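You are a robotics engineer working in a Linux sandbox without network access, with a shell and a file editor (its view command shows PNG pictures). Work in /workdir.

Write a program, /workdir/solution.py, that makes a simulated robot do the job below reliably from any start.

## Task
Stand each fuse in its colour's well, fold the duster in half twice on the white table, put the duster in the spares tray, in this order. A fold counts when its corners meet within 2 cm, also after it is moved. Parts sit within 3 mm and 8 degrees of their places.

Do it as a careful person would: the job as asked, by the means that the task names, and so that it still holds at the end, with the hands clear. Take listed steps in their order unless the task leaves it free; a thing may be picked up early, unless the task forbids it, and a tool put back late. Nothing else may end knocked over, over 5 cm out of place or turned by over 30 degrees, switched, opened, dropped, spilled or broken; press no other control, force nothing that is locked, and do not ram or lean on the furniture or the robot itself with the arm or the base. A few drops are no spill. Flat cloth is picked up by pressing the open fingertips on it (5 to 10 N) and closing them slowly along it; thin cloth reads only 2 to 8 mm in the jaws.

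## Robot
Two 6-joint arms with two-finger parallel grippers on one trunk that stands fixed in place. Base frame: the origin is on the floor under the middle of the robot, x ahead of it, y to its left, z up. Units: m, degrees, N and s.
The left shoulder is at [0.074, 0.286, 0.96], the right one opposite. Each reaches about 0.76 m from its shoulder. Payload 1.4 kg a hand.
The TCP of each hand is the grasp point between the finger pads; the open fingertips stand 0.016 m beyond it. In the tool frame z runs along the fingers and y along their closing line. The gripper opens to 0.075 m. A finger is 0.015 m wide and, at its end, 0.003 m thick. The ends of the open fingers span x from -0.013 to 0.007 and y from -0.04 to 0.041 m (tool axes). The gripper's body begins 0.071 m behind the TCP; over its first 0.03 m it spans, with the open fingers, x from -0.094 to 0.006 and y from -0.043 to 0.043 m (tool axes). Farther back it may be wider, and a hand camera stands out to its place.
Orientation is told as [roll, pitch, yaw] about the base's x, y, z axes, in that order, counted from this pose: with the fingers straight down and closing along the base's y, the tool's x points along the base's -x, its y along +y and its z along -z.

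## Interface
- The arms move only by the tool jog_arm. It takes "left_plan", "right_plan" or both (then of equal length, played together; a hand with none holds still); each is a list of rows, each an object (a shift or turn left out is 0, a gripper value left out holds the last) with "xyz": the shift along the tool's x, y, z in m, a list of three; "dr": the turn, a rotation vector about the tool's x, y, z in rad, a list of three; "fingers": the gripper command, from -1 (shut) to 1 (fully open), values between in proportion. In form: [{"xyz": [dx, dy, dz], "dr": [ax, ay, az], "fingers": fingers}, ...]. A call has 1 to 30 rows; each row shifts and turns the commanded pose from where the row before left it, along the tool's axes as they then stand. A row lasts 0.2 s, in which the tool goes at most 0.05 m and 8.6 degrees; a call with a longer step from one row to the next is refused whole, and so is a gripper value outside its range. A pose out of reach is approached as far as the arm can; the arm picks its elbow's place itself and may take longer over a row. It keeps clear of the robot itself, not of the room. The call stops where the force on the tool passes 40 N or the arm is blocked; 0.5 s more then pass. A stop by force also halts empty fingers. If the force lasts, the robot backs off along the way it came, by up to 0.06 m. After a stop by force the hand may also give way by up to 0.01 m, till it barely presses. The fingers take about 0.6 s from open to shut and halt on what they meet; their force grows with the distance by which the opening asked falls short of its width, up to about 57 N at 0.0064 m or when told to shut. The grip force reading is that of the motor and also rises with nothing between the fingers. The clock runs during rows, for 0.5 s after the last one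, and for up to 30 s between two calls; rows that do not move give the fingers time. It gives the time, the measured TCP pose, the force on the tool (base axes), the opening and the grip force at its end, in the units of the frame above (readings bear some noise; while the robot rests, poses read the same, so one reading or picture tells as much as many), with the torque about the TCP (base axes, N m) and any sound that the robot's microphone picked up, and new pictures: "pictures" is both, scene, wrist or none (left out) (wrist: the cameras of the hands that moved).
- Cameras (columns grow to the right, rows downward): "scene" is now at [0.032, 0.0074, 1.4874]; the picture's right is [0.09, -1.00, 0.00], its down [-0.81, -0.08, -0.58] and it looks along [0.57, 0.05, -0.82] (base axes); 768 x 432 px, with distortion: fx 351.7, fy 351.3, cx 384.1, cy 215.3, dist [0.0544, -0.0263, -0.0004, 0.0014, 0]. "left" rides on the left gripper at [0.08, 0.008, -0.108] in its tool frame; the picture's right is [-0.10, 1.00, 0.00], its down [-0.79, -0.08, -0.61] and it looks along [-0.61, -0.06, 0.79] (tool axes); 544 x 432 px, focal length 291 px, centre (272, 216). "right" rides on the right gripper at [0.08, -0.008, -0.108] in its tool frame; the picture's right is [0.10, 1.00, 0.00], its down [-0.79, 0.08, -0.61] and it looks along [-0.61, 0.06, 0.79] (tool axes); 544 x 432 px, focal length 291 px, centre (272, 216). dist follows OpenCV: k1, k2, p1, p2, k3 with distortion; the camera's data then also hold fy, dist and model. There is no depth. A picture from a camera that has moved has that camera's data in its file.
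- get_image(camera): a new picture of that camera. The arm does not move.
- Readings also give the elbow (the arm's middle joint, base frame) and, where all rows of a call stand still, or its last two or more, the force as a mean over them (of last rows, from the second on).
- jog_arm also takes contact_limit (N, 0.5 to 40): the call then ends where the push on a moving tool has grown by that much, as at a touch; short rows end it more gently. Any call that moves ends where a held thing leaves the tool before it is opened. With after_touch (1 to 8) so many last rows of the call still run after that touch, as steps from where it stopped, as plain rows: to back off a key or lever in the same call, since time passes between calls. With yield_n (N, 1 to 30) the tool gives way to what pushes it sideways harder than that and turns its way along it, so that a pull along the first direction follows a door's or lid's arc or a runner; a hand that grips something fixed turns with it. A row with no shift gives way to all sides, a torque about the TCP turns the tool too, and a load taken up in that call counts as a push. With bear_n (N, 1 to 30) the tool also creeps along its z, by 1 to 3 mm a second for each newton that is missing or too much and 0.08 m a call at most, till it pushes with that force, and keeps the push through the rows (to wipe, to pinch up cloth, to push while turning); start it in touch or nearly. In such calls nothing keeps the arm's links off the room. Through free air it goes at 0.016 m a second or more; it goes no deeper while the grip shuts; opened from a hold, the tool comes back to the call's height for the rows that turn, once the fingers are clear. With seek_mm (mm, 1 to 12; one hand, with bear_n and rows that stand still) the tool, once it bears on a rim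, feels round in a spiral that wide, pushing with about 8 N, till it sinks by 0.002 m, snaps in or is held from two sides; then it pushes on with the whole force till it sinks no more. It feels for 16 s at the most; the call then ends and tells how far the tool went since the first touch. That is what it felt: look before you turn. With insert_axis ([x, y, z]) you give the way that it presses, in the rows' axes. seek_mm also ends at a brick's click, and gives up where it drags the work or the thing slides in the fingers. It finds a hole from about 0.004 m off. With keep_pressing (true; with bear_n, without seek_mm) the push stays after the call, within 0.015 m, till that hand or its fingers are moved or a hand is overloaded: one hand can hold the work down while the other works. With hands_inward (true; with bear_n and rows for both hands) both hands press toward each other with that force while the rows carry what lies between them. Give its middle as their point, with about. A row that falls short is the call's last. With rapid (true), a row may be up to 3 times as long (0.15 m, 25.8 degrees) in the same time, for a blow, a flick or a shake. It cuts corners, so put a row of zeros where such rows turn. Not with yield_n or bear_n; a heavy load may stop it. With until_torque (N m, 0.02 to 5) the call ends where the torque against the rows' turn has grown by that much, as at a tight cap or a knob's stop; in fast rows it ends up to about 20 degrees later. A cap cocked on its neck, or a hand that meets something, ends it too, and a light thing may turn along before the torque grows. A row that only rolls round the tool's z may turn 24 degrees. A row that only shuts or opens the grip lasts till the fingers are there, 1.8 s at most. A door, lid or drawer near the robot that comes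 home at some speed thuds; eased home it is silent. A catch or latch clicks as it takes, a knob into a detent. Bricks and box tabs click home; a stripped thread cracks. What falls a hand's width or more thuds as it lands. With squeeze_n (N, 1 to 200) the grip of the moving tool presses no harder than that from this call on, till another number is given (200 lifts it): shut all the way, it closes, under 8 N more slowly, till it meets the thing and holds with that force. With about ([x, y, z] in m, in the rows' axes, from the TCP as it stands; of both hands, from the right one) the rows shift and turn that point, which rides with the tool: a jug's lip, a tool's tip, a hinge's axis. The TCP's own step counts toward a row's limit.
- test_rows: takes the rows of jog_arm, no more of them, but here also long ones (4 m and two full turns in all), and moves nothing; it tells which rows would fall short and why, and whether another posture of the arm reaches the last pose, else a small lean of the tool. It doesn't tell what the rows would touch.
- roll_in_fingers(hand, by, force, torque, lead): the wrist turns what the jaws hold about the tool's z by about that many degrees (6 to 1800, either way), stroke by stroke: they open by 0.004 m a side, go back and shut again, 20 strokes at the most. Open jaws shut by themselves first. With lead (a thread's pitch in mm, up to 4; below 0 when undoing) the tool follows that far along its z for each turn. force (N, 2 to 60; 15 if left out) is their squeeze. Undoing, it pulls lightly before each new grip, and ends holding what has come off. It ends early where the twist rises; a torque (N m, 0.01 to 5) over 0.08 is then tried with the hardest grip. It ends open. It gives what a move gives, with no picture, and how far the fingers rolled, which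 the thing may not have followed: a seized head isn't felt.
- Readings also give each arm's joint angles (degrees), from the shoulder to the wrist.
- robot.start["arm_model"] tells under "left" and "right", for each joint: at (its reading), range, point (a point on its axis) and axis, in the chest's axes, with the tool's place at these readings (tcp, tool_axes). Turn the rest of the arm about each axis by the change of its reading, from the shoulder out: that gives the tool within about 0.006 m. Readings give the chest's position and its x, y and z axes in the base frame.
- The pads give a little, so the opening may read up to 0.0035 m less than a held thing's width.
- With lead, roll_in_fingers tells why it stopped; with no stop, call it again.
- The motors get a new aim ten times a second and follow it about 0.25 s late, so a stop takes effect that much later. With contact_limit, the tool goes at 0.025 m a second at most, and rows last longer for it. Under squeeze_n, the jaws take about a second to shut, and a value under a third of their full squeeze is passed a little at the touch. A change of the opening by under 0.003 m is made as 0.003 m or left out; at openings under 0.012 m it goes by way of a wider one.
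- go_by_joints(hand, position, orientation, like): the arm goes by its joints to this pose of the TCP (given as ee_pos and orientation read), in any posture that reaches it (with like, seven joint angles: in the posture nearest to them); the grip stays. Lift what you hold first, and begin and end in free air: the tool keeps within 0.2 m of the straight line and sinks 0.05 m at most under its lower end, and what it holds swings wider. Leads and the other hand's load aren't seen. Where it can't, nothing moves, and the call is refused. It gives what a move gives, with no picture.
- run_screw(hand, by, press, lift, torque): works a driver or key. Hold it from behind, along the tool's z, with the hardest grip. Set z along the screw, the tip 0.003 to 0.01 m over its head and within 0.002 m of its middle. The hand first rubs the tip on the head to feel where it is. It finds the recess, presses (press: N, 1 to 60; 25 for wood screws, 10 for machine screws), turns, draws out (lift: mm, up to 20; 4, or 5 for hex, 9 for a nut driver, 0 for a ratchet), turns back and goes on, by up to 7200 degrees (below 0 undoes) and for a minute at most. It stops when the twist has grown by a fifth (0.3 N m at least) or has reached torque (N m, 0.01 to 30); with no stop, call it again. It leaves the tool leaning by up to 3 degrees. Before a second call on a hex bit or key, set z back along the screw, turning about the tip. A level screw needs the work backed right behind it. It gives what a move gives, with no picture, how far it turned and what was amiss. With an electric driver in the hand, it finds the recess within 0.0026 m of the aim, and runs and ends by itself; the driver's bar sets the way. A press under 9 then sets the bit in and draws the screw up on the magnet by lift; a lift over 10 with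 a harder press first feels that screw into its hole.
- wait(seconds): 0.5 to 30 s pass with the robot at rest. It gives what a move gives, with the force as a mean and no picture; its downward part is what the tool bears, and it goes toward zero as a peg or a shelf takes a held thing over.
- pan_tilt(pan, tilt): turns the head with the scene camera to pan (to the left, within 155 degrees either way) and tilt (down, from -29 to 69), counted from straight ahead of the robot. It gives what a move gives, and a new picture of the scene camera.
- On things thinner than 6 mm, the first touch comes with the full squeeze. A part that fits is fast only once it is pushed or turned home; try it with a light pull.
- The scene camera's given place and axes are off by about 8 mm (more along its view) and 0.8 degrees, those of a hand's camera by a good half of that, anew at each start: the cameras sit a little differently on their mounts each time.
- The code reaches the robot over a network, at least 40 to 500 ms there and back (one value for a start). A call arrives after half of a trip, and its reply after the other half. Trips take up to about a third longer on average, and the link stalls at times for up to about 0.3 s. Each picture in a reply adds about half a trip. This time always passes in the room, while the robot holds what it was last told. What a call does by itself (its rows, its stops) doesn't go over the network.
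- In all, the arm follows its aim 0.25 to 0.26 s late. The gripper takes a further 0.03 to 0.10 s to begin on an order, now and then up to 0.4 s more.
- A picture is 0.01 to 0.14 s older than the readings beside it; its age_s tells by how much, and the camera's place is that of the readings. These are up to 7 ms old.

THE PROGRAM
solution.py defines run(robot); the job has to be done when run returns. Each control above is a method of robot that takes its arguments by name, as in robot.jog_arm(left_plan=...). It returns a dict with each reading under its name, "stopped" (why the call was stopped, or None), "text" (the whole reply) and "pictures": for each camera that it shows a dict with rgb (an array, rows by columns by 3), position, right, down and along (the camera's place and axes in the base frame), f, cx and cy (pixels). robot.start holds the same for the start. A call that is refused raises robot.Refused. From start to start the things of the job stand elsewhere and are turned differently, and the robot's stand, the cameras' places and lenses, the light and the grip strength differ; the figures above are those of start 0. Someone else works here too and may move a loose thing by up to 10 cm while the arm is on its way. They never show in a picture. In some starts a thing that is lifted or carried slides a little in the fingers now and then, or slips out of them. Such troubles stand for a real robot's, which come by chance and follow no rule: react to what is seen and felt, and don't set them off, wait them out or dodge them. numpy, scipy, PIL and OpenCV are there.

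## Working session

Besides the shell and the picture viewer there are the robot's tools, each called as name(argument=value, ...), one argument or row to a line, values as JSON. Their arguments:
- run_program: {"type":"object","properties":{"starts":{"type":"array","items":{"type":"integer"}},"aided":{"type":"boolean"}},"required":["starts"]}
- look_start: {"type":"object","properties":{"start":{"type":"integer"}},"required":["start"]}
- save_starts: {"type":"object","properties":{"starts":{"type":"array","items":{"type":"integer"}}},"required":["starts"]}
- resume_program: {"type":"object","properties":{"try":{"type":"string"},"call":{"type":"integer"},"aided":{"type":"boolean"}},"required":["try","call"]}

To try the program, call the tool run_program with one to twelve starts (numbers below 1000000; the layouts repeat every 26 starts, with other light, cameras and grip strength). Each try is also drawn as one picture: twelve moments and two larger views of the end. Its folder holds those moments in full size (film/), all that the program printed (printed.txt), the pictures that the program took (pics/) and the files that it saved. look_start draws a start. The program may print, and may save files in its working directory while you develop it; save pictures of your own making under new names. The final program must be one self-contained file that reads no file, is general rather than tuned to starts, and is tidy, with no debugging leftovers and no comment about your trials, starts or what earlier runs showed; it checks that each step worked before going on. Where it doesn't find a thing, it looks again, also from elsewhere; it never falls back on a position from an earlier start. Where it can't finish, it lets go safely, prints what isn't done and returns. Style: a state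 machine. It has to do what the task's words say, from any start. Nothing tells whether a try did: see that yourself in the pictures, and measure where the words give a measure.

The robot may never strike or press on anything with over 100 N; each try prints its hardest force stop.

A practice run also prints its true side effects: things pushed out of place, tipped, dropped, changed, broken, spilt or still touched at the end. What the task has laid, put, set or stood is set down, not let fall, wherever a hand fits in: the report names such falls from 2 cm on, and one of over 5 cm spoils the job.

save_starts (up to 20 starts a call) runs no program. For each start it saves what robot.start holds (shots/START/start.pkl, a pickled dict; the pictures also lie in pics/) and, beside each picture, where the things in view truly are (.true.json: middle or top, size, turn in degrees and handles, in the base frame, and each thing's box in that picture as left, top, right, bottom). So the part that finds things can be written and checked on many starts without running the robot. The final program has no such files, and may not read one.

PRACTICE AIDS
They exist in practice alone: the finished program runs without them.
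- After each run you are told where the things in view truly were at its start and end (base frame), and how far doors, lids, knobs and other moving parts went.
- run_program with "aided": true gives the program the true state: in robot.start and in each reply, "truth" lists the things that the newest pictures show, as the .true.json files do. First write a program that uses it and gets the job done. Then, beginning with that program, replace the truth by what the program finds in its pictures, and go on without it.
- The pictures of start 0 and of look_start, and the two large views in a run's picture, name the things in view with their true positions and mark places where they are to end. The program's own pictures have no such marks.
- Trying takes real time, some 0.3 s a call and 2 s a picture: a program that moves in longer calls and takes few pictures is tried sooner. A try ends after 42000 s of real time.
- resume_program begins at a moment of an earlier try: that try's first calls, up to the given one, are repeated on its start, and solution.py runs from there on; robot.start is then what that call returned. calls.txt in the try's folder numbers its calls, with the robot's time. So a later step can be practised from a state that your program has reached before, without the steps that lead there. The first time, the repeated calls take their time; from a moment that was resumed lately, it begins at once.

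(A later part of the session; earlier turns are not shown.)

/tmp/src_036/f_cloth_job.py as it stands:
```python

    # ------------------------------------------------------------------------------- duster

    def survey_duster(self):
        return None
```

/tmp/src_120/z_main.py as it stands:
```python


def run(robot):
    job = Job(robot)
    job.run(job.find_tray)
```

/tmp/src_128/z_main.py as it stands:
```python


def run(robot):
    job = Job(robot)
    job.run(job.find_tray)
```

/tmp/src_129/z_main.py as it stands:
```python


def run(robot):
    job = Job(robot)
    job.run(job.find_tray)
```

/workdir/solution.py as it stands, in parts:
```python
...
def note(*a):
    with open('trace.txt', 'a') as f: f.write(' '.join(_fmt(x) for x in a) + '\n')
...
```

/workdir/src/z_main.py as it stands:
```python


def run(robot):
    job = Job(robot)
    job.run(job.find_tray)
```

```bash
cd /workdir && cat src/f_cloth_job.py
```

```text
    # ------------------------------------------------------------------------ handling cloth

    def holds_cloth(self, hands=HANDS):
        return all(0.0006 < self.rig.opening(hand) < 0.016 for hand in hands)

    def close_look(self, hand, guess, height=0.0, play=0):
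        """A corner of the duster as a hand's own camera places it, or None."""
        guess = Corner(at_level(guess.tip, self.felt[hand] + height), guess.bearing)
        corner = Outline(self.rig.look(hand), guess.tip, 0.12, 0.001).square_corner(guess, play)
        note('  corner', hand, corner and (np.round(1e3 * corner.tip, 1), np.round(1e3 * (corner.tip - guess.tip)), corner.bearing - guess.bearing, corner.plainness))
        return corner

    def hover(self, pinches, height, back=0.0):
        """Take hands over the places of their pinches; a leaning hand may stand back from there."""
        spots = {hand: pinch.spot(Pinch.OPENING, height) for hand, pinch in pinches.items()}
        self.rig.travel({hand: within_reach(hand, *tips_at(point - back * flat(axes[:, 2]), axes))
                         for hand, (point, axes) in spots.items()},
                        self.level(height + 0.04), opening=Pinch.OPENING)

    def approach(self, corners, plan, height=0.0, back=0.0):
        """See corners from close by, or else from farther off; gives the pinches planned for them."""
        for farther in (0, 0.03):
            self.hover({hand: plan(hand, corner) for hand, corner in corners.items()},
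                       0.06 + farther, back + 2 * farther)
            seen = {hand: self.close_look(hand, corner, height, 18) for hand, corner in corners.items()}
            if all(seen.values()):
                return {hand: plan(hand, seen[hand]) for hand in seen}
        return None

    def pinch_up(self, pinches):
        """Press the open fingertips down and close them slowly; tells whether they hold cloth."""
        rig = self.rig
        rises = rig.press({hand: pinch.spot(Pinch.OPENING) for hand, pinch in pinches.items()},
                          Pinch.FORCE)
        if rises is None:
            return False
        for hand, pinch in pinches.items():
            pinch.pin = pinch.pin + rises[hand] * UP
            self.felt[hand] = pinch.pin[2] - pinch.thickness
        widths = np.linspace(Pinch.OPENING, 0.015, 8)[1:]
        rig.move({hand: [pressing(hand, *pinch.spot(width), Pinch.FORCE) for width in [*widths, 0.004]]
                  for hand, pinch in pinches.items()}, opening=[*widths, 0], onward=True)
        for hand in pinches:
            if rig.opening(hand) > 0.009 or rig.reply[hand + '_gripper_force'] < 30:
                rig.grip([hand], 0)
        note('   closed', {h: (round(1e3 * rig.opening(h), 1), p.lean, np.round(1e3 * (rig.fingertips(h) - p.pin)))
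                           for h, p in pinches.items()})
        return self.holds_cloth(pinches)

    def pinch_corners(self, plan, back=0.0):
        """Take the chosen corners; a hand that misses tries once more while the other keeps hold."""
        self.pinches, empty = {}, HANDS
        for _ in range(2):
            pinches = self.approach({hand: self.corners[hand] for hand in empty}, plan, back=back)
            if not pinches:
                break
            self.pinches.update(pinches)
            if self.pinch_up(pinches):
                return True
            empty = [hand for hand in HANDS if not self.holds_cloth([hand])]
            self.let_go(empty, min(self.rig.opening(hand) for hand in empty))
        return False

    def scoop(self, way, wide):
        """Slide the right hand's lower fingertip from the table through spots (point, axes), and
        close on the cloth that has come to lie on it; gives how thick that reads."""
        rig = self.rig
        rig.travel({'right': tips_at(*jaws(*way[0], wide, 0.04))}, self.level(0.07), opening=wide)
        rises = rig.press({'right': jaws(*way[0], wide, 0)}, 1)
        if rises is None:
            return 0.0
        for spot in way[1:]:
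            force = -0.5 if spot[0][2] > way[0][0][2] else 1
            rig.move({'right': [pressing('right', *jaws(*spot, wide, rises['right']), force)]},
                     step=0.006, onward=True)
            note('   slid', np.round(1e3 * (rig.fingertips('right') - jaws(*spot, wide, rises['right'])[0])), far_tip(self, jaws))
        widths = np.linspace(wide, 0.012, 5)[1:]
        rig.move({'right': [tips_at(*jaws(*way[-1], width, rises['right'] + 0.003)) for width in widths]},
                 opening=widths - [0.002, 0.003, 0.006, 0.012], onward=True)
        rig.grip(['right'], 0)
        note('   closed', {'right': (round(1e3 * rig.opening('right'), 1), 0)}, peek(self, ['right', 'scene'][:3 - self.folds]), in_tool(self))
        return rig.opening('right') if self.holds_cloth(['right']) else 0.0

    def smooth(self, pin, yaw, layers):
        """Pin the cloth down with one fingertip of the left hand, and open the other leftward over it."""
        def spot(width, rise):
            return jaws(pinch.pin, pinch.spot(width)[1], width, rise)

        rig, widths = self.rig, np.linspace(0.014, FULL_OPENING, 9)
        pinch = Pinch('left', at_level(pin, self.felt['left']), yaw, -1, layers)
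        pinch.lean += 4
        rig.travel({'left': tips_at(*spot(widths[0], 0.03))}, self.level(0.07), opening=widths[0])
        rises = rig.press({'left': spot(widths[0], 0)}, 5)
        note('   pinned', pinch.lean, peek(self, ['left']))
        if rises is not None:
            rig.move({'left': [pressing('left', *spot(width, rises['left']), 5) for width in widths]},
                     opening=widths, onward=True)
        self.let_go(['left'], FULL_OPENING)
        note('   stroked', peek(self, ['left']))

    def from_the_right(self, points, slope):
        """Upright-closing axes that point as far to the left as lets the right hand reach points."""
        for by in range(60, 0, -5):
            axes = sidelong(self.tray.yaw + by, slope, -90)
            if all(reachable('right', *tips_at(point, axes), elbow=30) for point in points):
                break
        note('   by', by)
        return axes

    def lead(self, spots, **options):
        """Lead each hand's fingertips through its spots (point, axes), as near as they reach."""
        return self.rig.move({hand: [within_reach(hand, *tips_at(*spot)) for spot in way]
                              for hand, way in spots.items()}, **options)

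    def sweep(self, path, step, yaws=None, **options):
        """Lead both hands abreast over the bench: path gives depth, half their span and height."""
        yaws = yaws or self.yaws
        self.lead({hand: [(self.bench.point(depth, side * half, height), tool(yaws[hand]))
                          for depth, half, height in path] for hand, side in SIDE.items()},
                  step=step, **options)

    def set_down(self, spots):
        """Lead the held cloth through its spots, and to the last of them with care."""
        self.lead({hand: way[:-1] for hand, way in spots.items()}, step=0.012, onward=True)
        self.rig.arrive({hand: within_reach(hand, *tips_at(*way[-1])) for hand, way in spots.items()},
                        passes=2)
        note('   aimed', {h: np.round(1e3 * self.rig.fingertips(h), 1) for h in spots}, peek(self, spots if self.folds else []))

    def let_go(self, hands=HANDS, opening=0.06):
        """Open the fingers and lift them off the cloth."""
        rig = self.rig
        rig.grip(hands, opening)
        self.lead({hand: [(rig.fingertips(hand) + rise * UP, rig.pose(hand)[1]) for rise in (0.002, 0.06)]
                   for hand in hands}, step=0.012, onward=True)

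    def slip_out(self, hand, bearing, opening, swing=0 * UP, climb=0.15):
        """Open a hand a little, and draw its lower finger out from under the cloth."""
        rig = self.rig
        tips, axes = rig.fingertips(hand), rig.pose(hand)[1]
        rig.grip([hand], opening)
        self.lead({hand: [(tips + by * toward(bearing) + rise * UP, turn(by / 0.055 * swing) @ axes)
                          for by, rise in ((0.025, 0.015 * climb), (0.042, 0.045 * climb), (0.055, 0.06))]},
                  step=0.008, onward=True)
        note('   released', peek(self, [hand]))

    def drop_step(self):
        """Lower whatever cloth is held onto the table and let go, to begin anew from how it lies."""
        rig = self.rig
        low = {hand: [(at_level(rig.fingertips(hand), self.level(0.03)), rig.pose(hand)[1])]
               for hand in HANDS if self.holds_cloth([hand])}
        if low:
            self.lead(low, step=0.02)
        self.let_go()
        return self.survey_duster

    # ---------------------------------------------------------------- spreading the duster

    def choose_places(self):
        """Choose the bench (the middle of the near edge of the spread duster), and the place for
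        the second fold (the near right corner of the strip): both near, but well on the table."""
        def on_table(*points):
            return all(tray.over_table(point, 0.02) for point in points)

        tray = self.tray
        benches = [Frame([x, y, tray.table], yaw) for x, y, yaw in itertools.product(
            np.arange(0.3, 0.45, 0.005), np.arange(0.18, 0.3, 0.01), range(2, 16, 2))]
        benches = [bench for bench in benches
                   if on_table(bench.point(-0.01, -0.19), bench.point(-0.01, 0.19))
                   and all(tray.clearance(bench.point(depth, -0.19)) > 0.05 for depth in (0, 0.18, 0.3))]
        places = [Frame([x, y, tray.table], 15) for x, y in itertools.product(
            np.arange(0.385, 0.45, 0.005), np.arange(0.08, 0.15, 0.005))]
        places = [place for place in places if tray.clearance(place.origin) > 0.2
                  and on_table(place.origin, place.point(0, DUSTER_SIDE))]
        if not (benches and places):
            raise Trouble('there is no room within reach to fold the duster')
        self.bench = min(benches, key=lambda bench: bench.origin @ [1, 0.5, 0] + 0.001 * bench.yaw)
        self.place, self.felt = places[0], dict.fromkeys(HANDS, tray.table)
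        note('bench', self.bench.origin, self.bench.yaw, self.place.origin)
        return self.survey_duster

    def survey_duster(self):
        """See from the head how the duster lies, and so whether the last step has worked."""
        self.park(['left'])
        self.park()
        view = self.rig.look('scene')
        outline = Outline(view, self.bench.point(0.2, -0.1), 0.6)
        if outline.area < 0.008:
            self.turn_head(self.attempt('find the duster', 5))
            return self.survey_duster
        self.duster, depth, width = outline.box(self.place.yaw)
        note('survey', self.duster.origin, self.duster.yaw, 'size', depth, width, outline.area / (depth * width))
        self.corners = {hand: outline.farthest(self.duster.yaw + 135 * SIDE[hand]) for hand in HANDS}
        oblong = abs(outline.area / (depth * width) - 1) < 0.08
        long = abs(gap(*[corner.tip for corner in self.corners.values()]) - DUSTER_SIDE) < 0.025
        off_half = np.abs(np.array([depth, width]) - DUSTER_SIDE / 2)
        if self.folds == 2 and oblong and off_half.max() < 0.035:
            over_tray = Outline(view, self.tray.point(TRAY_BAY, 0.2, TRAY_HEIGHT), 0.5)
            note('   in tray', [1e3 * np.array([v.min(), v.max()]) for v in self.tray.local(over_tray.rim)])
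            outside = self.tray.clearance(over_tray.rim)
            if outside.mean() < 0 and outside.max() > 0.025:
                raise Trouble('the duster hangs over the rim of the tray')
            return self.finish if outside.mean() < 0 else self.place_square
        if self.folds and oblong and long and off_half[0] < 0.016:
            self.folds = 1
            return self.place_strip
        self.folds = 0
        if long and depth > 0.28:
            return self.pinch_edge
        self.corners = outline.plainest_pair()
        return self.pinch_heap

    def pinch_heap(self):
        """Take the two corners that lie plainest, so far in that both fingertips are on the cloth."""
        def plan(hand, corner):
            ahead = heading(corner.tip - ARM_BASE[hand])
            yaw = ahead + wrapped(corner.bearing - ahead, 90)
            lengthwise = abs(wrapped(yaw - corner.bearing, 180)) > 45
            return Pinch(hand, corner.inside(0.034 if lengthwise else 0.024), yaw, 0)

        self.attempt('pick the duster up', 6)
        if not self.corners:
            raise Trouble('no two corners of the duster lie free')
        return self.lift_heap if self.pinch_corners(plan, back=0.08) else self.drop_step

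    def lift_heap(self):
        """Raise the held corners, and turn them to point outward and ahead."""
        halfway = {}
        for hand, pinch in self.pinches.items():
            swing = wrapped(self.bench.yaw + 45 * SIDE[hand] - self.corners[hand].bearing)
            self.yaws[hand] = np.clip(pinch.yaw + swing, -110, 125)
            halfway[hand] = (pinch.yaw + self.yaws[hand]) / 2
        self.lead({hand: [pinch.spot(0, 0.025)] for hand, pinch in self.pinches.items()},
                  step=0.012, onward=True)
        self.sweep([(0.16, 0.13, 0.16)], 0.03, halfway)
        return self.spread if self.holds_cloth() else self.drop_step

    def spread(self):
        """Let the duster hang and lay it down away from the robot, till its near edge lies straight."""
        tries = self.attempt('spread the duster', 18)
        self.sweep([(0.12, 0.147, 0.3), (0.06, 0.157, 0.39), (-0.06, 0.157, 0.39)], 0.03)
        self.sweep([(-0.055, 0.159, 0.35), *np.linspace((0.08, 0.159, 0.28), (0.3, 0.159, 0.08), 6),
                    (0.32, 0.159, 0.03)], 0.022)
        outline = Outline(self.rig.look('scene'), self.bench.point(0.1, 0), 0.35)
        if outline.area > 0.03 and self.holds_cloth() and tries % 3:
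            _, length, crooked = outline.near_edge(self.bench.yaw)
            note('   near edge', length, crooked)
            if length < DUSTER_SIDE - 0.01 or crooked > 0.032:
                return self.spread
        self.let_go()
        return self.survey_duster

    # ---------------------------------------------------------------------- the first fold

    def pinch_edge(self):
        """Take the near corners of the spread duster."""
        def plan(hand, corner):
            return Pinch(hand, corner.inside(EDGE_PINCH[hand]), corner.bearing - 90 * SIDE[hand], SIDE[hand])

        self.attempt('make the first fold', 9)
        self.refolds = []
        return self.lift_edge if self.pinch_corners(plan) else self.drop_step

    def lift_edge(self):
        """Raise the held corners, and turn them as they are to be laid down."""
        self.yaws = {hand: self.bench.yaw + 45 * SIDE[hand] for hand in HANDS}
        self.lead({hand: [(pinch.pin + 0.025 * UP, tool(pinch.yaw, pinch.lean))]
                   for hand, pinch in self.pinches.items()}, step=0.012, onward=True)
< truncated lines 268-307 >
... ones."""
        outline = Outline(self.rig.look('scene'), self.bench.point(0.1, 0), 0.35)
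        if outline.area < 0.03:
            return self.drop_step
        edge, length, crooked = outline.near_edge(self.bench.yaw)
        note('laid', edge.origin, edge.yaw, length, crooked)
        if abs(length - DUSTER_SIDE) > 0.035 or gap(edge.origin, self.bench.origin) > 0.16:
            return self.lay_half if self.tries['lay the duster out'] % 4 else self.drop_step
        if crooked > 0.014 and self.tries['lay the duster out'] % 4:
            return self.lay_half
        yaw, edge = edge.yaw, Frame(edge.origin, edge.yaw - 3.5)
        free = {hand: Corner(edge.point(0, side * DUSTER_SIDE / 2), edge.yaw + 135 * side)
                for hand, side in SIDE.items()}
        self.lead(self.arc(free, yaw, (88, 0.031), (107, 0.02), (124, 0.014)), step=0.016)
        seen = {}
        for stage in (150, 0.018), (159, 0.015), (146, 0.036), (160, 0.005):
            self.lead(self.arc(free, yaw, stage), step=0.014)
            seen = {hand: self.close_look(hand, free[hand]) or seen.get(hand) for hand in HANDS}
            shift = sum(flat(seen[hand].tip - free[hand].tip) for hand in HANDS if seen[hand])
            free = {hand: seen[hand] or Corner(free[hand].tip + shift, free[hand].bearing) for hand in HANDS}
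            if all(seen.values()):
                break
        self.set_down(self.arc(free, yaw, (167, 0.006), (172, 0.005)))
        self.duster = Frame(free['right'].tip, yaw)
        return self.check_crease

    def check_crease(self):
        """See, before letting go, whether the left end is doubled evenly; if not, fold again.

        Where its upper layer was drawn too far, the left hand then keeps nearer to the crease."""
        rig, yaw = self.rig, self.duster.yaw
        end = Frame(at_level(rig.fingertips('left'), self.felt['left'] + LAYER), yaw)
        outer, inner = end.point(0.09, -0.03), at_level(end.point(0.09, -0.085), self.level(LAYER))
        at_end = Outline(rig.look('left'), outer, 0.16, 0.001).across(outer, yaw) or 0
        width = Outline(rig.look('scene'), inner, 0.2).across(inner, yaw) or 0.19
        note('   crease left', at_end)
        note('   crease scene', width)
        too_far = width < max(0.176, at_end + 0.0015)
        if (too_far or width > 0.196) and len(self.refolds) < 3:
            self.refolds.append(0.006 if too_far else 0)
            return self.lay_half
        self.let_go(opening=FULL_OPENING)
        self.folds = 1
        return self.survey_duster

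    # --------------------------------------------------------------------- the second fold

    def place_strip(self):
        """Smooth the strip's left end toward the corners. Then slide it, under a fingertip at each
        end, to where both hands reach its right end."""
        def plan(hand, corner):
            return Pinch(hand, corner.inside(0.05), corner.bearing - 90 * SIDE[hand], 0, 2)

        rig = self.rig
        self.attempt('make the second fold', 6)
        pinches = self.approach(self.corners, plan, LAYER)
        if not pinches:
            return self.survey_duster
        end = Frame(pinches['left'].pin, pinches['left'].yaw - 45)
        self.smooth(end.point(0.07, -0.01), end.yaw + 70, 2)
        span, starts, ends, axes = gap(pinches['left'].pin, pinches['right'].pin), {}, {}, {}
        for hand, pinch in pinches.items():
            starts[hand] = pinch.pin + 0.03 * toward(pinch.yaw - 45 * SIDE[hand])
            ends[hand] = at_level(self.place.point(0.065, 0.036 + span * (hand == 'left')), pinch.pin[2])
            yaw = heading(starts[hand] + ends[hand] - 2 * ARM_BASE[hand])
            lean = max(Pinch(hand, point, yaw, 0).lean for point in (starts[hand], ends[hand]))
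            axes[hand] = tool(yaw, lean + 6 * (hand == 'right'))
        rig.travel({hand: tips_at(starts[hand] + 0.04 * UP, axes[hand]) for hand in HANDS},
                   self.level(0.04), opening=0)
        rises = rig.press({hand: (starts[hand], axes[hand]) for hand in HANDS}, 4)
        if rises is None:
            return self.drop_step
        rig.move({hand: [pressing(hand, ends[hand] + rises[hand] * UP, axes[hand], 4)] for hand in HANDS},
                 step=0.008, onward=True)
        self.let_go(opening=0)
        return self.raise_end

    def raise_end(self):
        """Pinch the strip's right end at its crease in the left hand, and raise it a little."""
        def plan(hand, corner):
            pin = Frame(corner.tip, corner.bearing + 45).point(*CREASE_PINCH)
            pinch = Pinch(hand, at_level(pin, self.felt[hand]), corner.bearing + 45, -1, 2)
            pinch.lean += 6
            return pinch

        place, yaw = self.place, self.place.yaw
        self.lead({'left': [(place.point(0.1, 0.3, 0.1), tool(yaw)),
                            (place.point(0.19, 0.25, 0.08), tool(yaw))],
                   'right': [(place.point(0.02, 0, 0.11), sidelong(yaw + 40, 60, -70)),
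                             (place.point(-0.005, -0.025, 0.07), sidelong(yaw + 55, 35, -90))]})
        self.pinches = self.approach({'left': Corner(place.point(0.18, 0), yaw - 45)}, plan, 3 * LAYER)
        corner = self.close_look('right', Corner(place.origin, yaw - 135), 2 * LAYER)
        if not (corner and self.pinches and self.pinch_up(self.pinches)):
            return self.drop_step
        self.duster = Frame(at_level(corner.tip, self.felt['right']), yaw)
        pinch = self.pinches['left']
        self.lead({'left': [(Frame(pinch.pin, yaw).point(-0.001 * share, 0, 0.032 * share),
                             stance(yaw, pinch.lean, 34 * share)) for share in (0.4, 1)]},
                  step=0.012, onward=True)
        return self.take_corners

    def take_corners(self):
        """Run a finger of the right hand under the raised end to its two corners, and take them."""
        end = self.duster
        corner = self.close_look('right', Corner(end.point(0.015, 0.003), end.yaw - 135), 2 * LAYER, 12)
        drawn = np.clip(end.local(corner.tip)[0], 0.008, 0.045) if corner else 0.024
        note('   end', end.point(drawn, -0.008), far_tip(self, None, None), drawn)
        entry = end.local(self.rig.fingertips('left'))[0] - 0.063
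        way = ((entry, -0.02, 0, 55), (entry, 0.046, 0, 55), (entry - 0.005, 0.046, 0.024, 55),
               (drawn + 0.012, 0.041, 0.004, 55), (drawn + 0.02, 0.022, 0.004, 19))
        held = self.scoop([(end.point(*spot), sidelong(end.yaw + by, 28, -90)) for *spot, by in way], 0.064)
        return self.fold_over if held > TWO_LAYERS else self.drop_step

    def fold_over(self):
        """Lift the right end, which draws the strip along, and turn it over onto the left end."""
        def spots(origins, *stages):
            """Each stage: how far left and up, and the right hand's bearing, slope and roll."""
            return {hand: [(Frame(origins[hand], yaw).point(0, left, height),
                            stance(yaw - 26, 0, 50) if hand == 'left' else sidelong(yaw + by, slope, roll))
                           for left, height, by, slope, roll in stages] for hand in HANDS}

        def landings():
            return {hand: Frame(at_level(end.origin, self.felt[hand]), yaw).point(*LANDING[hand])
                    for hand in HANDS}

        rig, yaw = self.rig, self.place.yaw
        grips = {hand: at_level(rig.fingertips(hand), self.felt[hand]) for hand in HANDS}
        self.lead(spots(grips, (-0.02, 0.05, 19, 32, -75), (-0.16, 0.085, 12, 35, -45),
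                        (-0.215, 0.13, 5, 35, -20), (-0.25, 0.15, 0, 35, -10)), step=0.014, onward=True)
        outline = Outline(rig.look('scene'), self.place.point(0.1, 0, 0.003), 0.25)
        if outline.area < 0.012 or not self.holds_cloth():
            return self.drop_step
        end = outline.left_end(yaw)
        note('   stack', end.origin, end.yaw, end.local(rig.fingertips('right')), in_tool(self))
        yaw, ahead = end.yaw, end.local(rig.fingertips('right'))[0] - LANDING['right'][0]
        end = Frame(end.point(np.clip(ahead, -0.014, -0.002), 0), yaw)
        self.lead(spots(landings(), (-0.125, 0.096, -6, 38, 30), (-0.073, 0.058, -12, 38, 60)),
                  step=0.014, onward=True)
        end = self.left_end_from_close(end)
        goals = landings()
        self.lead(spots(goals, (-0.042, 0.032, -14, 38, 60), (-0.014, 0.01, -17, 38, 85)),
                  step=0.012, onward=True)
        point = at_level(end.point(0.14, -0.025), self.felt['left'] + 2 * LAYER)
        edge = Outline(rig.look('left'), point, 0.055, 0.001).border(point, yaw + 90)
        note('   edge', None if edge is None else end.local(edge))
        if edge is not None:
            goals['left'] += np.clip(end.local(edge)[1], -0.012, 0.018) * toward(yaw + 90)
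        # A taut edge draws the hands together: the right one then has it far from its corners.
        drawn = sum(side * (goals[hand] - rig.fingertips(hand)) for hand, side in SIDE.items()) @ toward(yaw)
        goals['right'] += 1.1 * np.clip(drawn, 0, 0.012) * toward(yaw)
        self.set_down(spots(goals, (-0.006, 0.005, -17, 38, 85), (0, 0, -17, 38, 85)))
        note('   landed', in_tool(self))
        self.slip_out('left', yaw + 90, 0.026)
        aside = rig.fingertips('left') + 0.1 * toward(yaw + 80) + 0.02 * UP
        self.lead({'left': [(aside, stance(yaw - 10, 15, 45))]})
        note('   alone', in_tool(self))
        self.slip_out('right', yaw + 110, 0.016, np.radians(20) * UP)
        corner = Frame(goals['left'], yaw).point(*-np.add(LANDING['left'], (0, DUSTER_SIDE / 2, 0)))
        self.folds, self.duster = 2, Frame(corner, yaw)
        return self.smooth_corner

    def left_end_from_close(self, end):
        """The strip's near left corner, bettered by what the right hand's camera sees of its edges."""
        point = at_level(end.point(0.04, -0.04), self.felt['right'] + 2 * LAYER)
        outline = Outline(self.rig.look('right'), point, 0.12, 0.001)
        near = outline.border(point, end.yaw + 180)
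        note('   near', None if near is None else end.local(near), peek(self, ['scene']))
        if near is not None:
            end = Frame(end.point(np.clip(end.local(near)[0], -0.015, 0.015), 0), end.yaw)
        left = outline.border(end.point(0.045, -0.025), end.yaw + 90)
        note('   left', None if left is None else end.local(left))
        if left is not None:
            end = Frame(end.point(0, 0.6 * np.clip(end.local(left)[1] - 0.004, -0.012, 0.01)), end.yaw)
        return end

    def smooth_corner(self):
        """Smooth the corner that the left hand has curled."""
        self.park(['right'])
        self.smooth(self.duster.point(*SMOOTHING_PIN), self.duster.yaw - 15, 4)
        return self.survey_duster

    # ----------------------------------------------------------------------- into the tray

    def place_square(self):
        """Slide the folded duster into line with the bay, under the left fingertips, which stay on it."""
        rig, tray = self.rig, self.tray
        self.attempt('put the duster in the tray', 5)
        goal = Frame(tray.point(TRAY_BAY - 0.11, TRAY_HALF_WIDTH + 0.18), tray.yaw)
        start, end = (Pinch('left', at_level(frame.point(*SQUARE_PIN), self.felt['left']),
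                            frame.yaw - 30, 0, 4) for frame in (self.duster, goal))
        start.lean = end.lean = max(start.lean, end.lean) + 4
        self.hover({'left': start}, 0.03)
        rises = rig.press({'left': start.spot(Pinch.OPENING)}, 4)
        if rises is None:
            return self.drop_step
        rig.move({'left': [pressing('left', *end.spot(Pinch.OPENING, rises['left']), 4)]},
                 step=0.012, onward=True)
        self.duster = goal
        return self.take_square

    def take_square(self):
        """Take the folded duster by its right edge, which is the second crease."""
        rig, lookout = self.rig, self.duster.point(-0.005, -0.025, 0.07)
        rig.travel({'right': tips_at(lookout, self.from_the_right([lookout], 35))},
                   self.level(0.12), opening=0)
        guess = Corner(at_level(self.duster.origin, self.felt['right'] + 3 * LAYER), self.duster.yaw - 135)
        outline = Outline(rig.look('right'), guess.tip, 0.12, 0.001)
        if outline.area < 0.004:
            return self.drop_step
        corner = outline.square_corner(guess, 6) or outline.farthest(guess.bearing)
        note('  corner', 'right', np.round(1e3 * corner.tip, 1), np.round(1e3 * (corner.tip - guess.tip)), corner.bearing - guess.bearing, corner.plainness)
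        square = Frame(at_level(corner.tip, self.felt['right']), (corner.bearing + 135 + self.duster.yaw) / 2)
        again = (self.attempt('take up the folded duster', 9) - 1) % 3
        bite = SQUARE_BITE + 0.005 * again
        way = [square.point(*spot)
               for spot in ((0.165, -0.022), (0.165, bite), (0.09, bite + 0.011), (0.09, bite))]
        axes = self.from_the_right([point + rise * UP for point in way for rise in (0.02, 0.07)], 18)
        if self.scoop([(point, axes) for point in way], 0.048) < FOUR_LAYERS - 0.0003 * again:
            self.slip_out('right', heading(axes @ WRIST_IN_TOOL), 0.02)
            return self.take_square if again < 2 else self.drop_step
        self.let_go(['left'], Pinch.OPENING)
        self.park(['left'])
        return self.stow

    def stow(self):
        """Draw the duster along the table, over the tray's rim and into its bay."""
        def point(left, height):
            along = np.interp(left, (0.15, first), (TRAY_BAY, depth))
            return at_level(tray.point(along, left), self.felt['right'] + height)

        rig, tray = self.rig, self.tray
        depth, first = tray.local(rig.fingertips('right'))
        way = [point(*stage)
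               for stage in ((first - 0.02, 0.03), (0.17, 0.065), (0.1, 0.065), (0, 0.05), (-0.035, 0.04))]
        axes = self.from_the_right(way + [point(-0.08, 0.026)], 38)
        self.lead({'right': [(stage, axes) for stage in way]}, step=0.01, onward=True)
        outline = Outline(rig.look('scene'), tray.point(TRAY_BAY, 0, 0.02), 0.3)
        if not self.holds_cloth(['right']) or outline.area < 0.008:
            return self.drop_step
        tips, (depths, lefts) = tray.local(rig.fingertips('right')), tray.local(outline.rim)
        end = tray.point(tips[0] + np.clip(TRAY_BAY - (depths.min() + depths.max()) / 2, -0.03, 0.03),
                         np.clip(tips[1] + np.ptp(depths) / 2 - 0.004 - lefts.max(), -0.085, -0.035))
        note('   last', tips, tray.local(end), outline.box(tray.yaw)[0].yaw - tray.yaw)
        self.set_down({'right': [(at_level(end, self.felt['right'] + height), axes)
                                 for height in (0.034, 0.026)]})
        back = heading(axes @ WRIST_IN_TOOL)
        self.slip_out('right', back, 0.02, np.radians(24) * toward(back - 90), 0.5)
        return self.survey_duster

    def finish(self):
        self.stowed = True
```

```bash
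cd /workdir && sed -n 262,312p src/f_cloth_job.py; cat src/d_cloth_vision.py | sed -n 110,167p; sed -n 1,75p src/e_job.py
```

```text
    def lift_edge(self):
        """Raise the held corners, and turn them as they are to be laid down."""
        self.yaws = {hand: self.bench.yaw + 45 * SIDE[hand] for hand in HANDS}
        self.lead({hand: [(pinch.pin + 0.025 * UP, tool(pinch.yaw, pinch.lean))]
                   for hand, pinch in self.pinches.items()}, step=0.012, onward=True)
        if not self.holds_cloth():
            return self.drop_step
        self.sweep([(0.03, 0.16, 0.15)], 0.03)
        return self.lay_half

    def lay_half(self):
        """Let the duster hang, and lay its lower half down with the free edge toward the robot.

        Drawing the held edge taut tells how far from its corners the hands have it."""
        rig = self.rig
        self.attempt('lay the duster out', 16)
        self.sweep([(0, 0.166, 0.3), (-0.06, 0.169, 0.405)], 0.03)
        self.sweep([(-0.04, 0.169, 0.38), *np.linspace((0.05, 0.169, 0.328), (0.27, 0.169, 0.11), 6)],
                   0.022, onward=True)
        self.sweep([(0.27, 0.186, 0.11)], 0.006, onward=True)
        self.span = gap(*[rig.fingertips(hand) for hand in HANDS])
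        self.sweep([(0.27, self.span / 2 - 0.005, 0.11)], 0.008, onward=True)
        note('taut', round(1e3 * self.span), [round(1e3 * rig.opening(hand), 1) for hand in HANDS])
        return self.fold_back if self.holds_cloth() else self.drop_step

    def arc(self, corners, yaw, *stages):
        """The hands' spots on their way round the first crease to the free corners.

        Each stage tells how far round (degrees), and how much slack the cloth has there. The left
        hand has gathered more cloth, and so keeps nearer to the crease."""
        ways, inward = {}, (DUSTER_SIDE - self.span) / 2 + 0.004
        gathered = sum(self.refolds) + 0.3 * max(0, 0.35 - self.span)
        for hand, corner in corners.items():
            free = Frame(at_level(corner.tip, self.felt[hand]), yaw)
            crease, ways[hand] = Frame(free.point(DUSTER_SIDE / 2, EDGE_SHIFT - SIDE[hand] * inward), yaw), []
            for angle, slack in stages:
                radius = DUSTER_SIDE / 2 - EDGE_INSET[hand] - slack
                if hand == 'left':
                    radius -= gathered + np.interp(angle, (150, 167), (0.012, 0))
                ways[hand].append((crease.point(*radius * toward(angle)[[0, 2, 1]]),
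                                   tool(yaw + 45 * SIDE[hand])))
        return ways

    def fold_back(self):
        """Bring the held corners back onto the free ones."""
        outline = Outline(self.rig.look('scene'), self.bench.point(0.1, 0), 0.35)
        if outline.area < 0.03:
            return self.drop_step
        edge, length, crooked = outline.near_edge(self.bench.yaw)
        note('laid', edge.origin, edge.yaw, length, crooked)
        depth, left = way.local(self.edge)
        ahead = depth[(np.abs(left) < 0.015) & (depth > 0)]
        return way.point(np.median(ahead), 0) if len(ahead) else None

    def across(self, point, bearing):
        """How long the cloth is along a bearing, through a point on it; None if that isn't seen."""
        ends = [self.border(point, bearing + by) for by in (0, 180)]
        return None if any(end is None for end in ends) else gap(*ends)

    def left_end(self, yaw):
        """The near left corner of a strip that is turned near to a yaw, as its edges place it."""
        tip = Frame(self.farthest(yaw + 135).tip, yaw)
        points = [self.border(tip.point(depth, left), yaw + by) for depth, left, by in (
            (0.045, -0.04, 90), (0.15, -0.04, 90), (0.04, -0.11, 180), (0.04, -0.03, 180))]
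        if any(point is None for point in points):
            return tip
        yaw = (heading(points[1] - points[0]) + heading(points[3] - points[2]) - 90) / 2
        end = Frame((points[0] + points[1]) / 2, yaw)
        return Frame(end.point(end.local(points[3])[0], 0), yaw)

    def box(self, yaw):
        """The rectangle that fits, turned near to a yaw: its near right corner, depth and width."""
        yaw += wrapped(cv2.minAreaRect(self.rim[:, :2].astype(np.float32))[2] - yaw, 90)
        middle = Frame(self.plan.points[self.mask].mean(0), yaw)
        local = middle.local(self.rim)
        (near, far), (right, left) = [
            [np.median(out[(way * out > 0) & (np.abs(along) <= 0.7 * np.abs(along).max())])
             for way in (-1, 1)] for out, along in (local, local[::-1])]
        return Frame(middle.point(near, right), yaw), far - near, left - right


def jaws(point, axes, opening, rise):
    """The point between the fingertips, and their axes, where the lower one is over a point."""
    return point + axes[:, 1] * (opening + 0.0046) / 2 + rise * UP, axes


class Pinch:
    """A way of taking flat cloth: one fingertip pins it down while the outer one sweeps in to it.

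    outer is 1 for the finger on the hand's left, -1 for the other, and 0 if both are to sweep."""
    OPENING, FORCE = 0.052, 7

    def __init__(self, hand, pin, yaw, outer, layers=1):
        self.thickness = layers * PRESSED_LAYER
        self.pin, self.yaw, self.outer = pin + self.thickness * UP, yaw, outer
        for self.lean in range(0, 51, 2):
            spots = self.spot(self.OPENING), self.spot(self.OPENING, 0.025), self.spot(0.02)
            if all(reachable(hand, *tips_at(*spot), elbow=30) for spot in spots):
                break

    def spot(self, opening, rise=0.0):
        """The point between the fingertips, and axes tilted to keep the outer one on the table."""
        span = opening + 0.0046
        tilt = min(np.degrees((self.thickness + 0.00125) / span) - 1, 11)
        axes = stance(self.yaw, self.lean, self.outer * tilt)
        return self.pin + self.outer * axes[:, 1] * span / 2 + rise * UP, axes


# ------------------------------------------------------------------------------------- the job

# Views of the wells for calibrating: yaw, lean to the left, distance, slant.
RING_VIEWS = {'right': ((0, 0, 0.28, 17), (55, 0, 0.24, 17), (95, 0, 0.25, 17), (-55, 0, 0.24, 17),
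                        (0, 16, 0.24, 17), (0, -16, 0.24, 17)),
              'left': ((-60, 0, 0.42, 24), (-110, 0, 0.34, 24), (-70, 0, 0.30, 20), (-15, 0, 0.34, 24))}
# Where to look for a fuse, from the middle well: ahead, to the left.
SEARCH_PLACES = ((-0.09, 0), (-0.09, -0.14), (0.03, -0.14), (0.02, 0), (-0.09, 0.16), (0.05, 0.22),
                 (0.16, 0), (-0.05, 0.36))
FUSE_OPENING = 0.042

# The first fold (m): how far inside its corner each hand pinches, and how far behind and to the
# left of the free corner it comes down, so that the held corner falls onto that.
EDGE_PINCH = {'left': 0.045, 'right': 0.034}
EDGE_INSET, EDGE_SHIFT = {'left': 0.02, 'right': 0.008}, -0.013
# The second fold (ahead, to the left, up): where the left hand pinches, from the strip's far right
# corner, and where the fingertips come down, from its near left corner.
CREASE_PINCH = (-0.022, 0.045)
LANDING = {'left': (0.144, -0.053, 0.031), 'right': (0.036, -0.043, 0.022)}
# The folded duster: where it is held down to smooth and to slide it, from its near right corner;
# how deep it is gripped.
SMOOTHING_PIN, SQUARE_PIN, SQUARE_BITE = (0.148, 0.118), (0.075, 0.115), 0.036
# The least that layers of the duster read in the jaws.
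TWO_LAYERS, FOUR_LAYERS = 0.0022, 0.0032


def fuse_hold(fuse, axes):
    """The TCP for gripping a fuse: as deep as its well lets the fingers go, or the ground."""
    hold = fuse.middle + 0.0085 * UP if fuse.lies else fuse.top - 0.017 * UP
    return hold + axes @ [0.004, 0.0, 0.001]


class Job:
    """The state machine. Each state is a method that does a step and returns the next state."""

    def __init__(self, robot):
        self.rig, self.tries = Rig(robot), collections.Counter()
        self.tray = None
        self.loose, self.seated = {}, set()     # the fuses on the table; the colours in their wells
        self.fuse = self.held = None            # the fuse in work, and as it sits in the tool's axes
        self.grasp = None                       # the tool's axes for picking it up and for its well
        self.bench = self.place = None          # where the first and the second fold are made
        self.duster = self.corners = None       # its near right corner, and the corners to be taken
        self.pinches, self.yaws = {}, {}        # how the hands took the cloth, and how they carry it
        self.span = None                        # between the hands, with the held edge taut
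        self.felt = {}                          # the table's height as each hand has felt it
        self.refolds = []                       # what each repeat of the first fold adds to the inset
        self.folds, self.stowed = 0, False

    def run(self, state):
        while state:
            try:
                state = state()
            except (Trouble, self.rig.robot.Refused) as trouble:
                print('Stopped:', trouble)
                state = None if state == self.give_up else self.give_up
        steps = {'stand the fuses in their wells': len(self.seated) == len(COLOURS),
                 'fold the duster twice': self.folds == 2, 'put the duster in the tray': self.stowed}
        to_do = [step for step, done in steps.items() if not done]
        print('Not done: ' + '; '.join(to_do) if to_do else 'The job is done.')

    def attempt(self, what, limit):
        self.tries[what] += 1
        if self.tries[what] > limit:
            raise Trouble(f'could not {what}')
        return self.tries[what]

    def level(self, height):
        return self.tray.table + height

    def park(self, hands=HANDS):
        """Take hands out of the head's view, but not beyond the ends of the table."""
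        right = self.tray.origin[1] - 0.15 if self.tray else -0.38
        places = {'left': np.array([0.27, 0.46, 0.96]), 'right': np.array([0.27, max(right, -0.48), 0.96])}
        away = {hand: (places[hand], tool(0)) for hand in hands
```

```bash
cd /workdir && python dev/build.py final && awk 'length>110' solution.py | wc -l && grep -c "note(" solution.py; wc -l solution.py; python -c "import ast;ast.parse(open('solution.py').read())" && python -m pyflakes solution.py 2>&1 | head; cp solution.py /tmp/solution_131.py
```

```text
1987 lines
0
0
1987 solution.py
python3.13: No module named pyflakes
```

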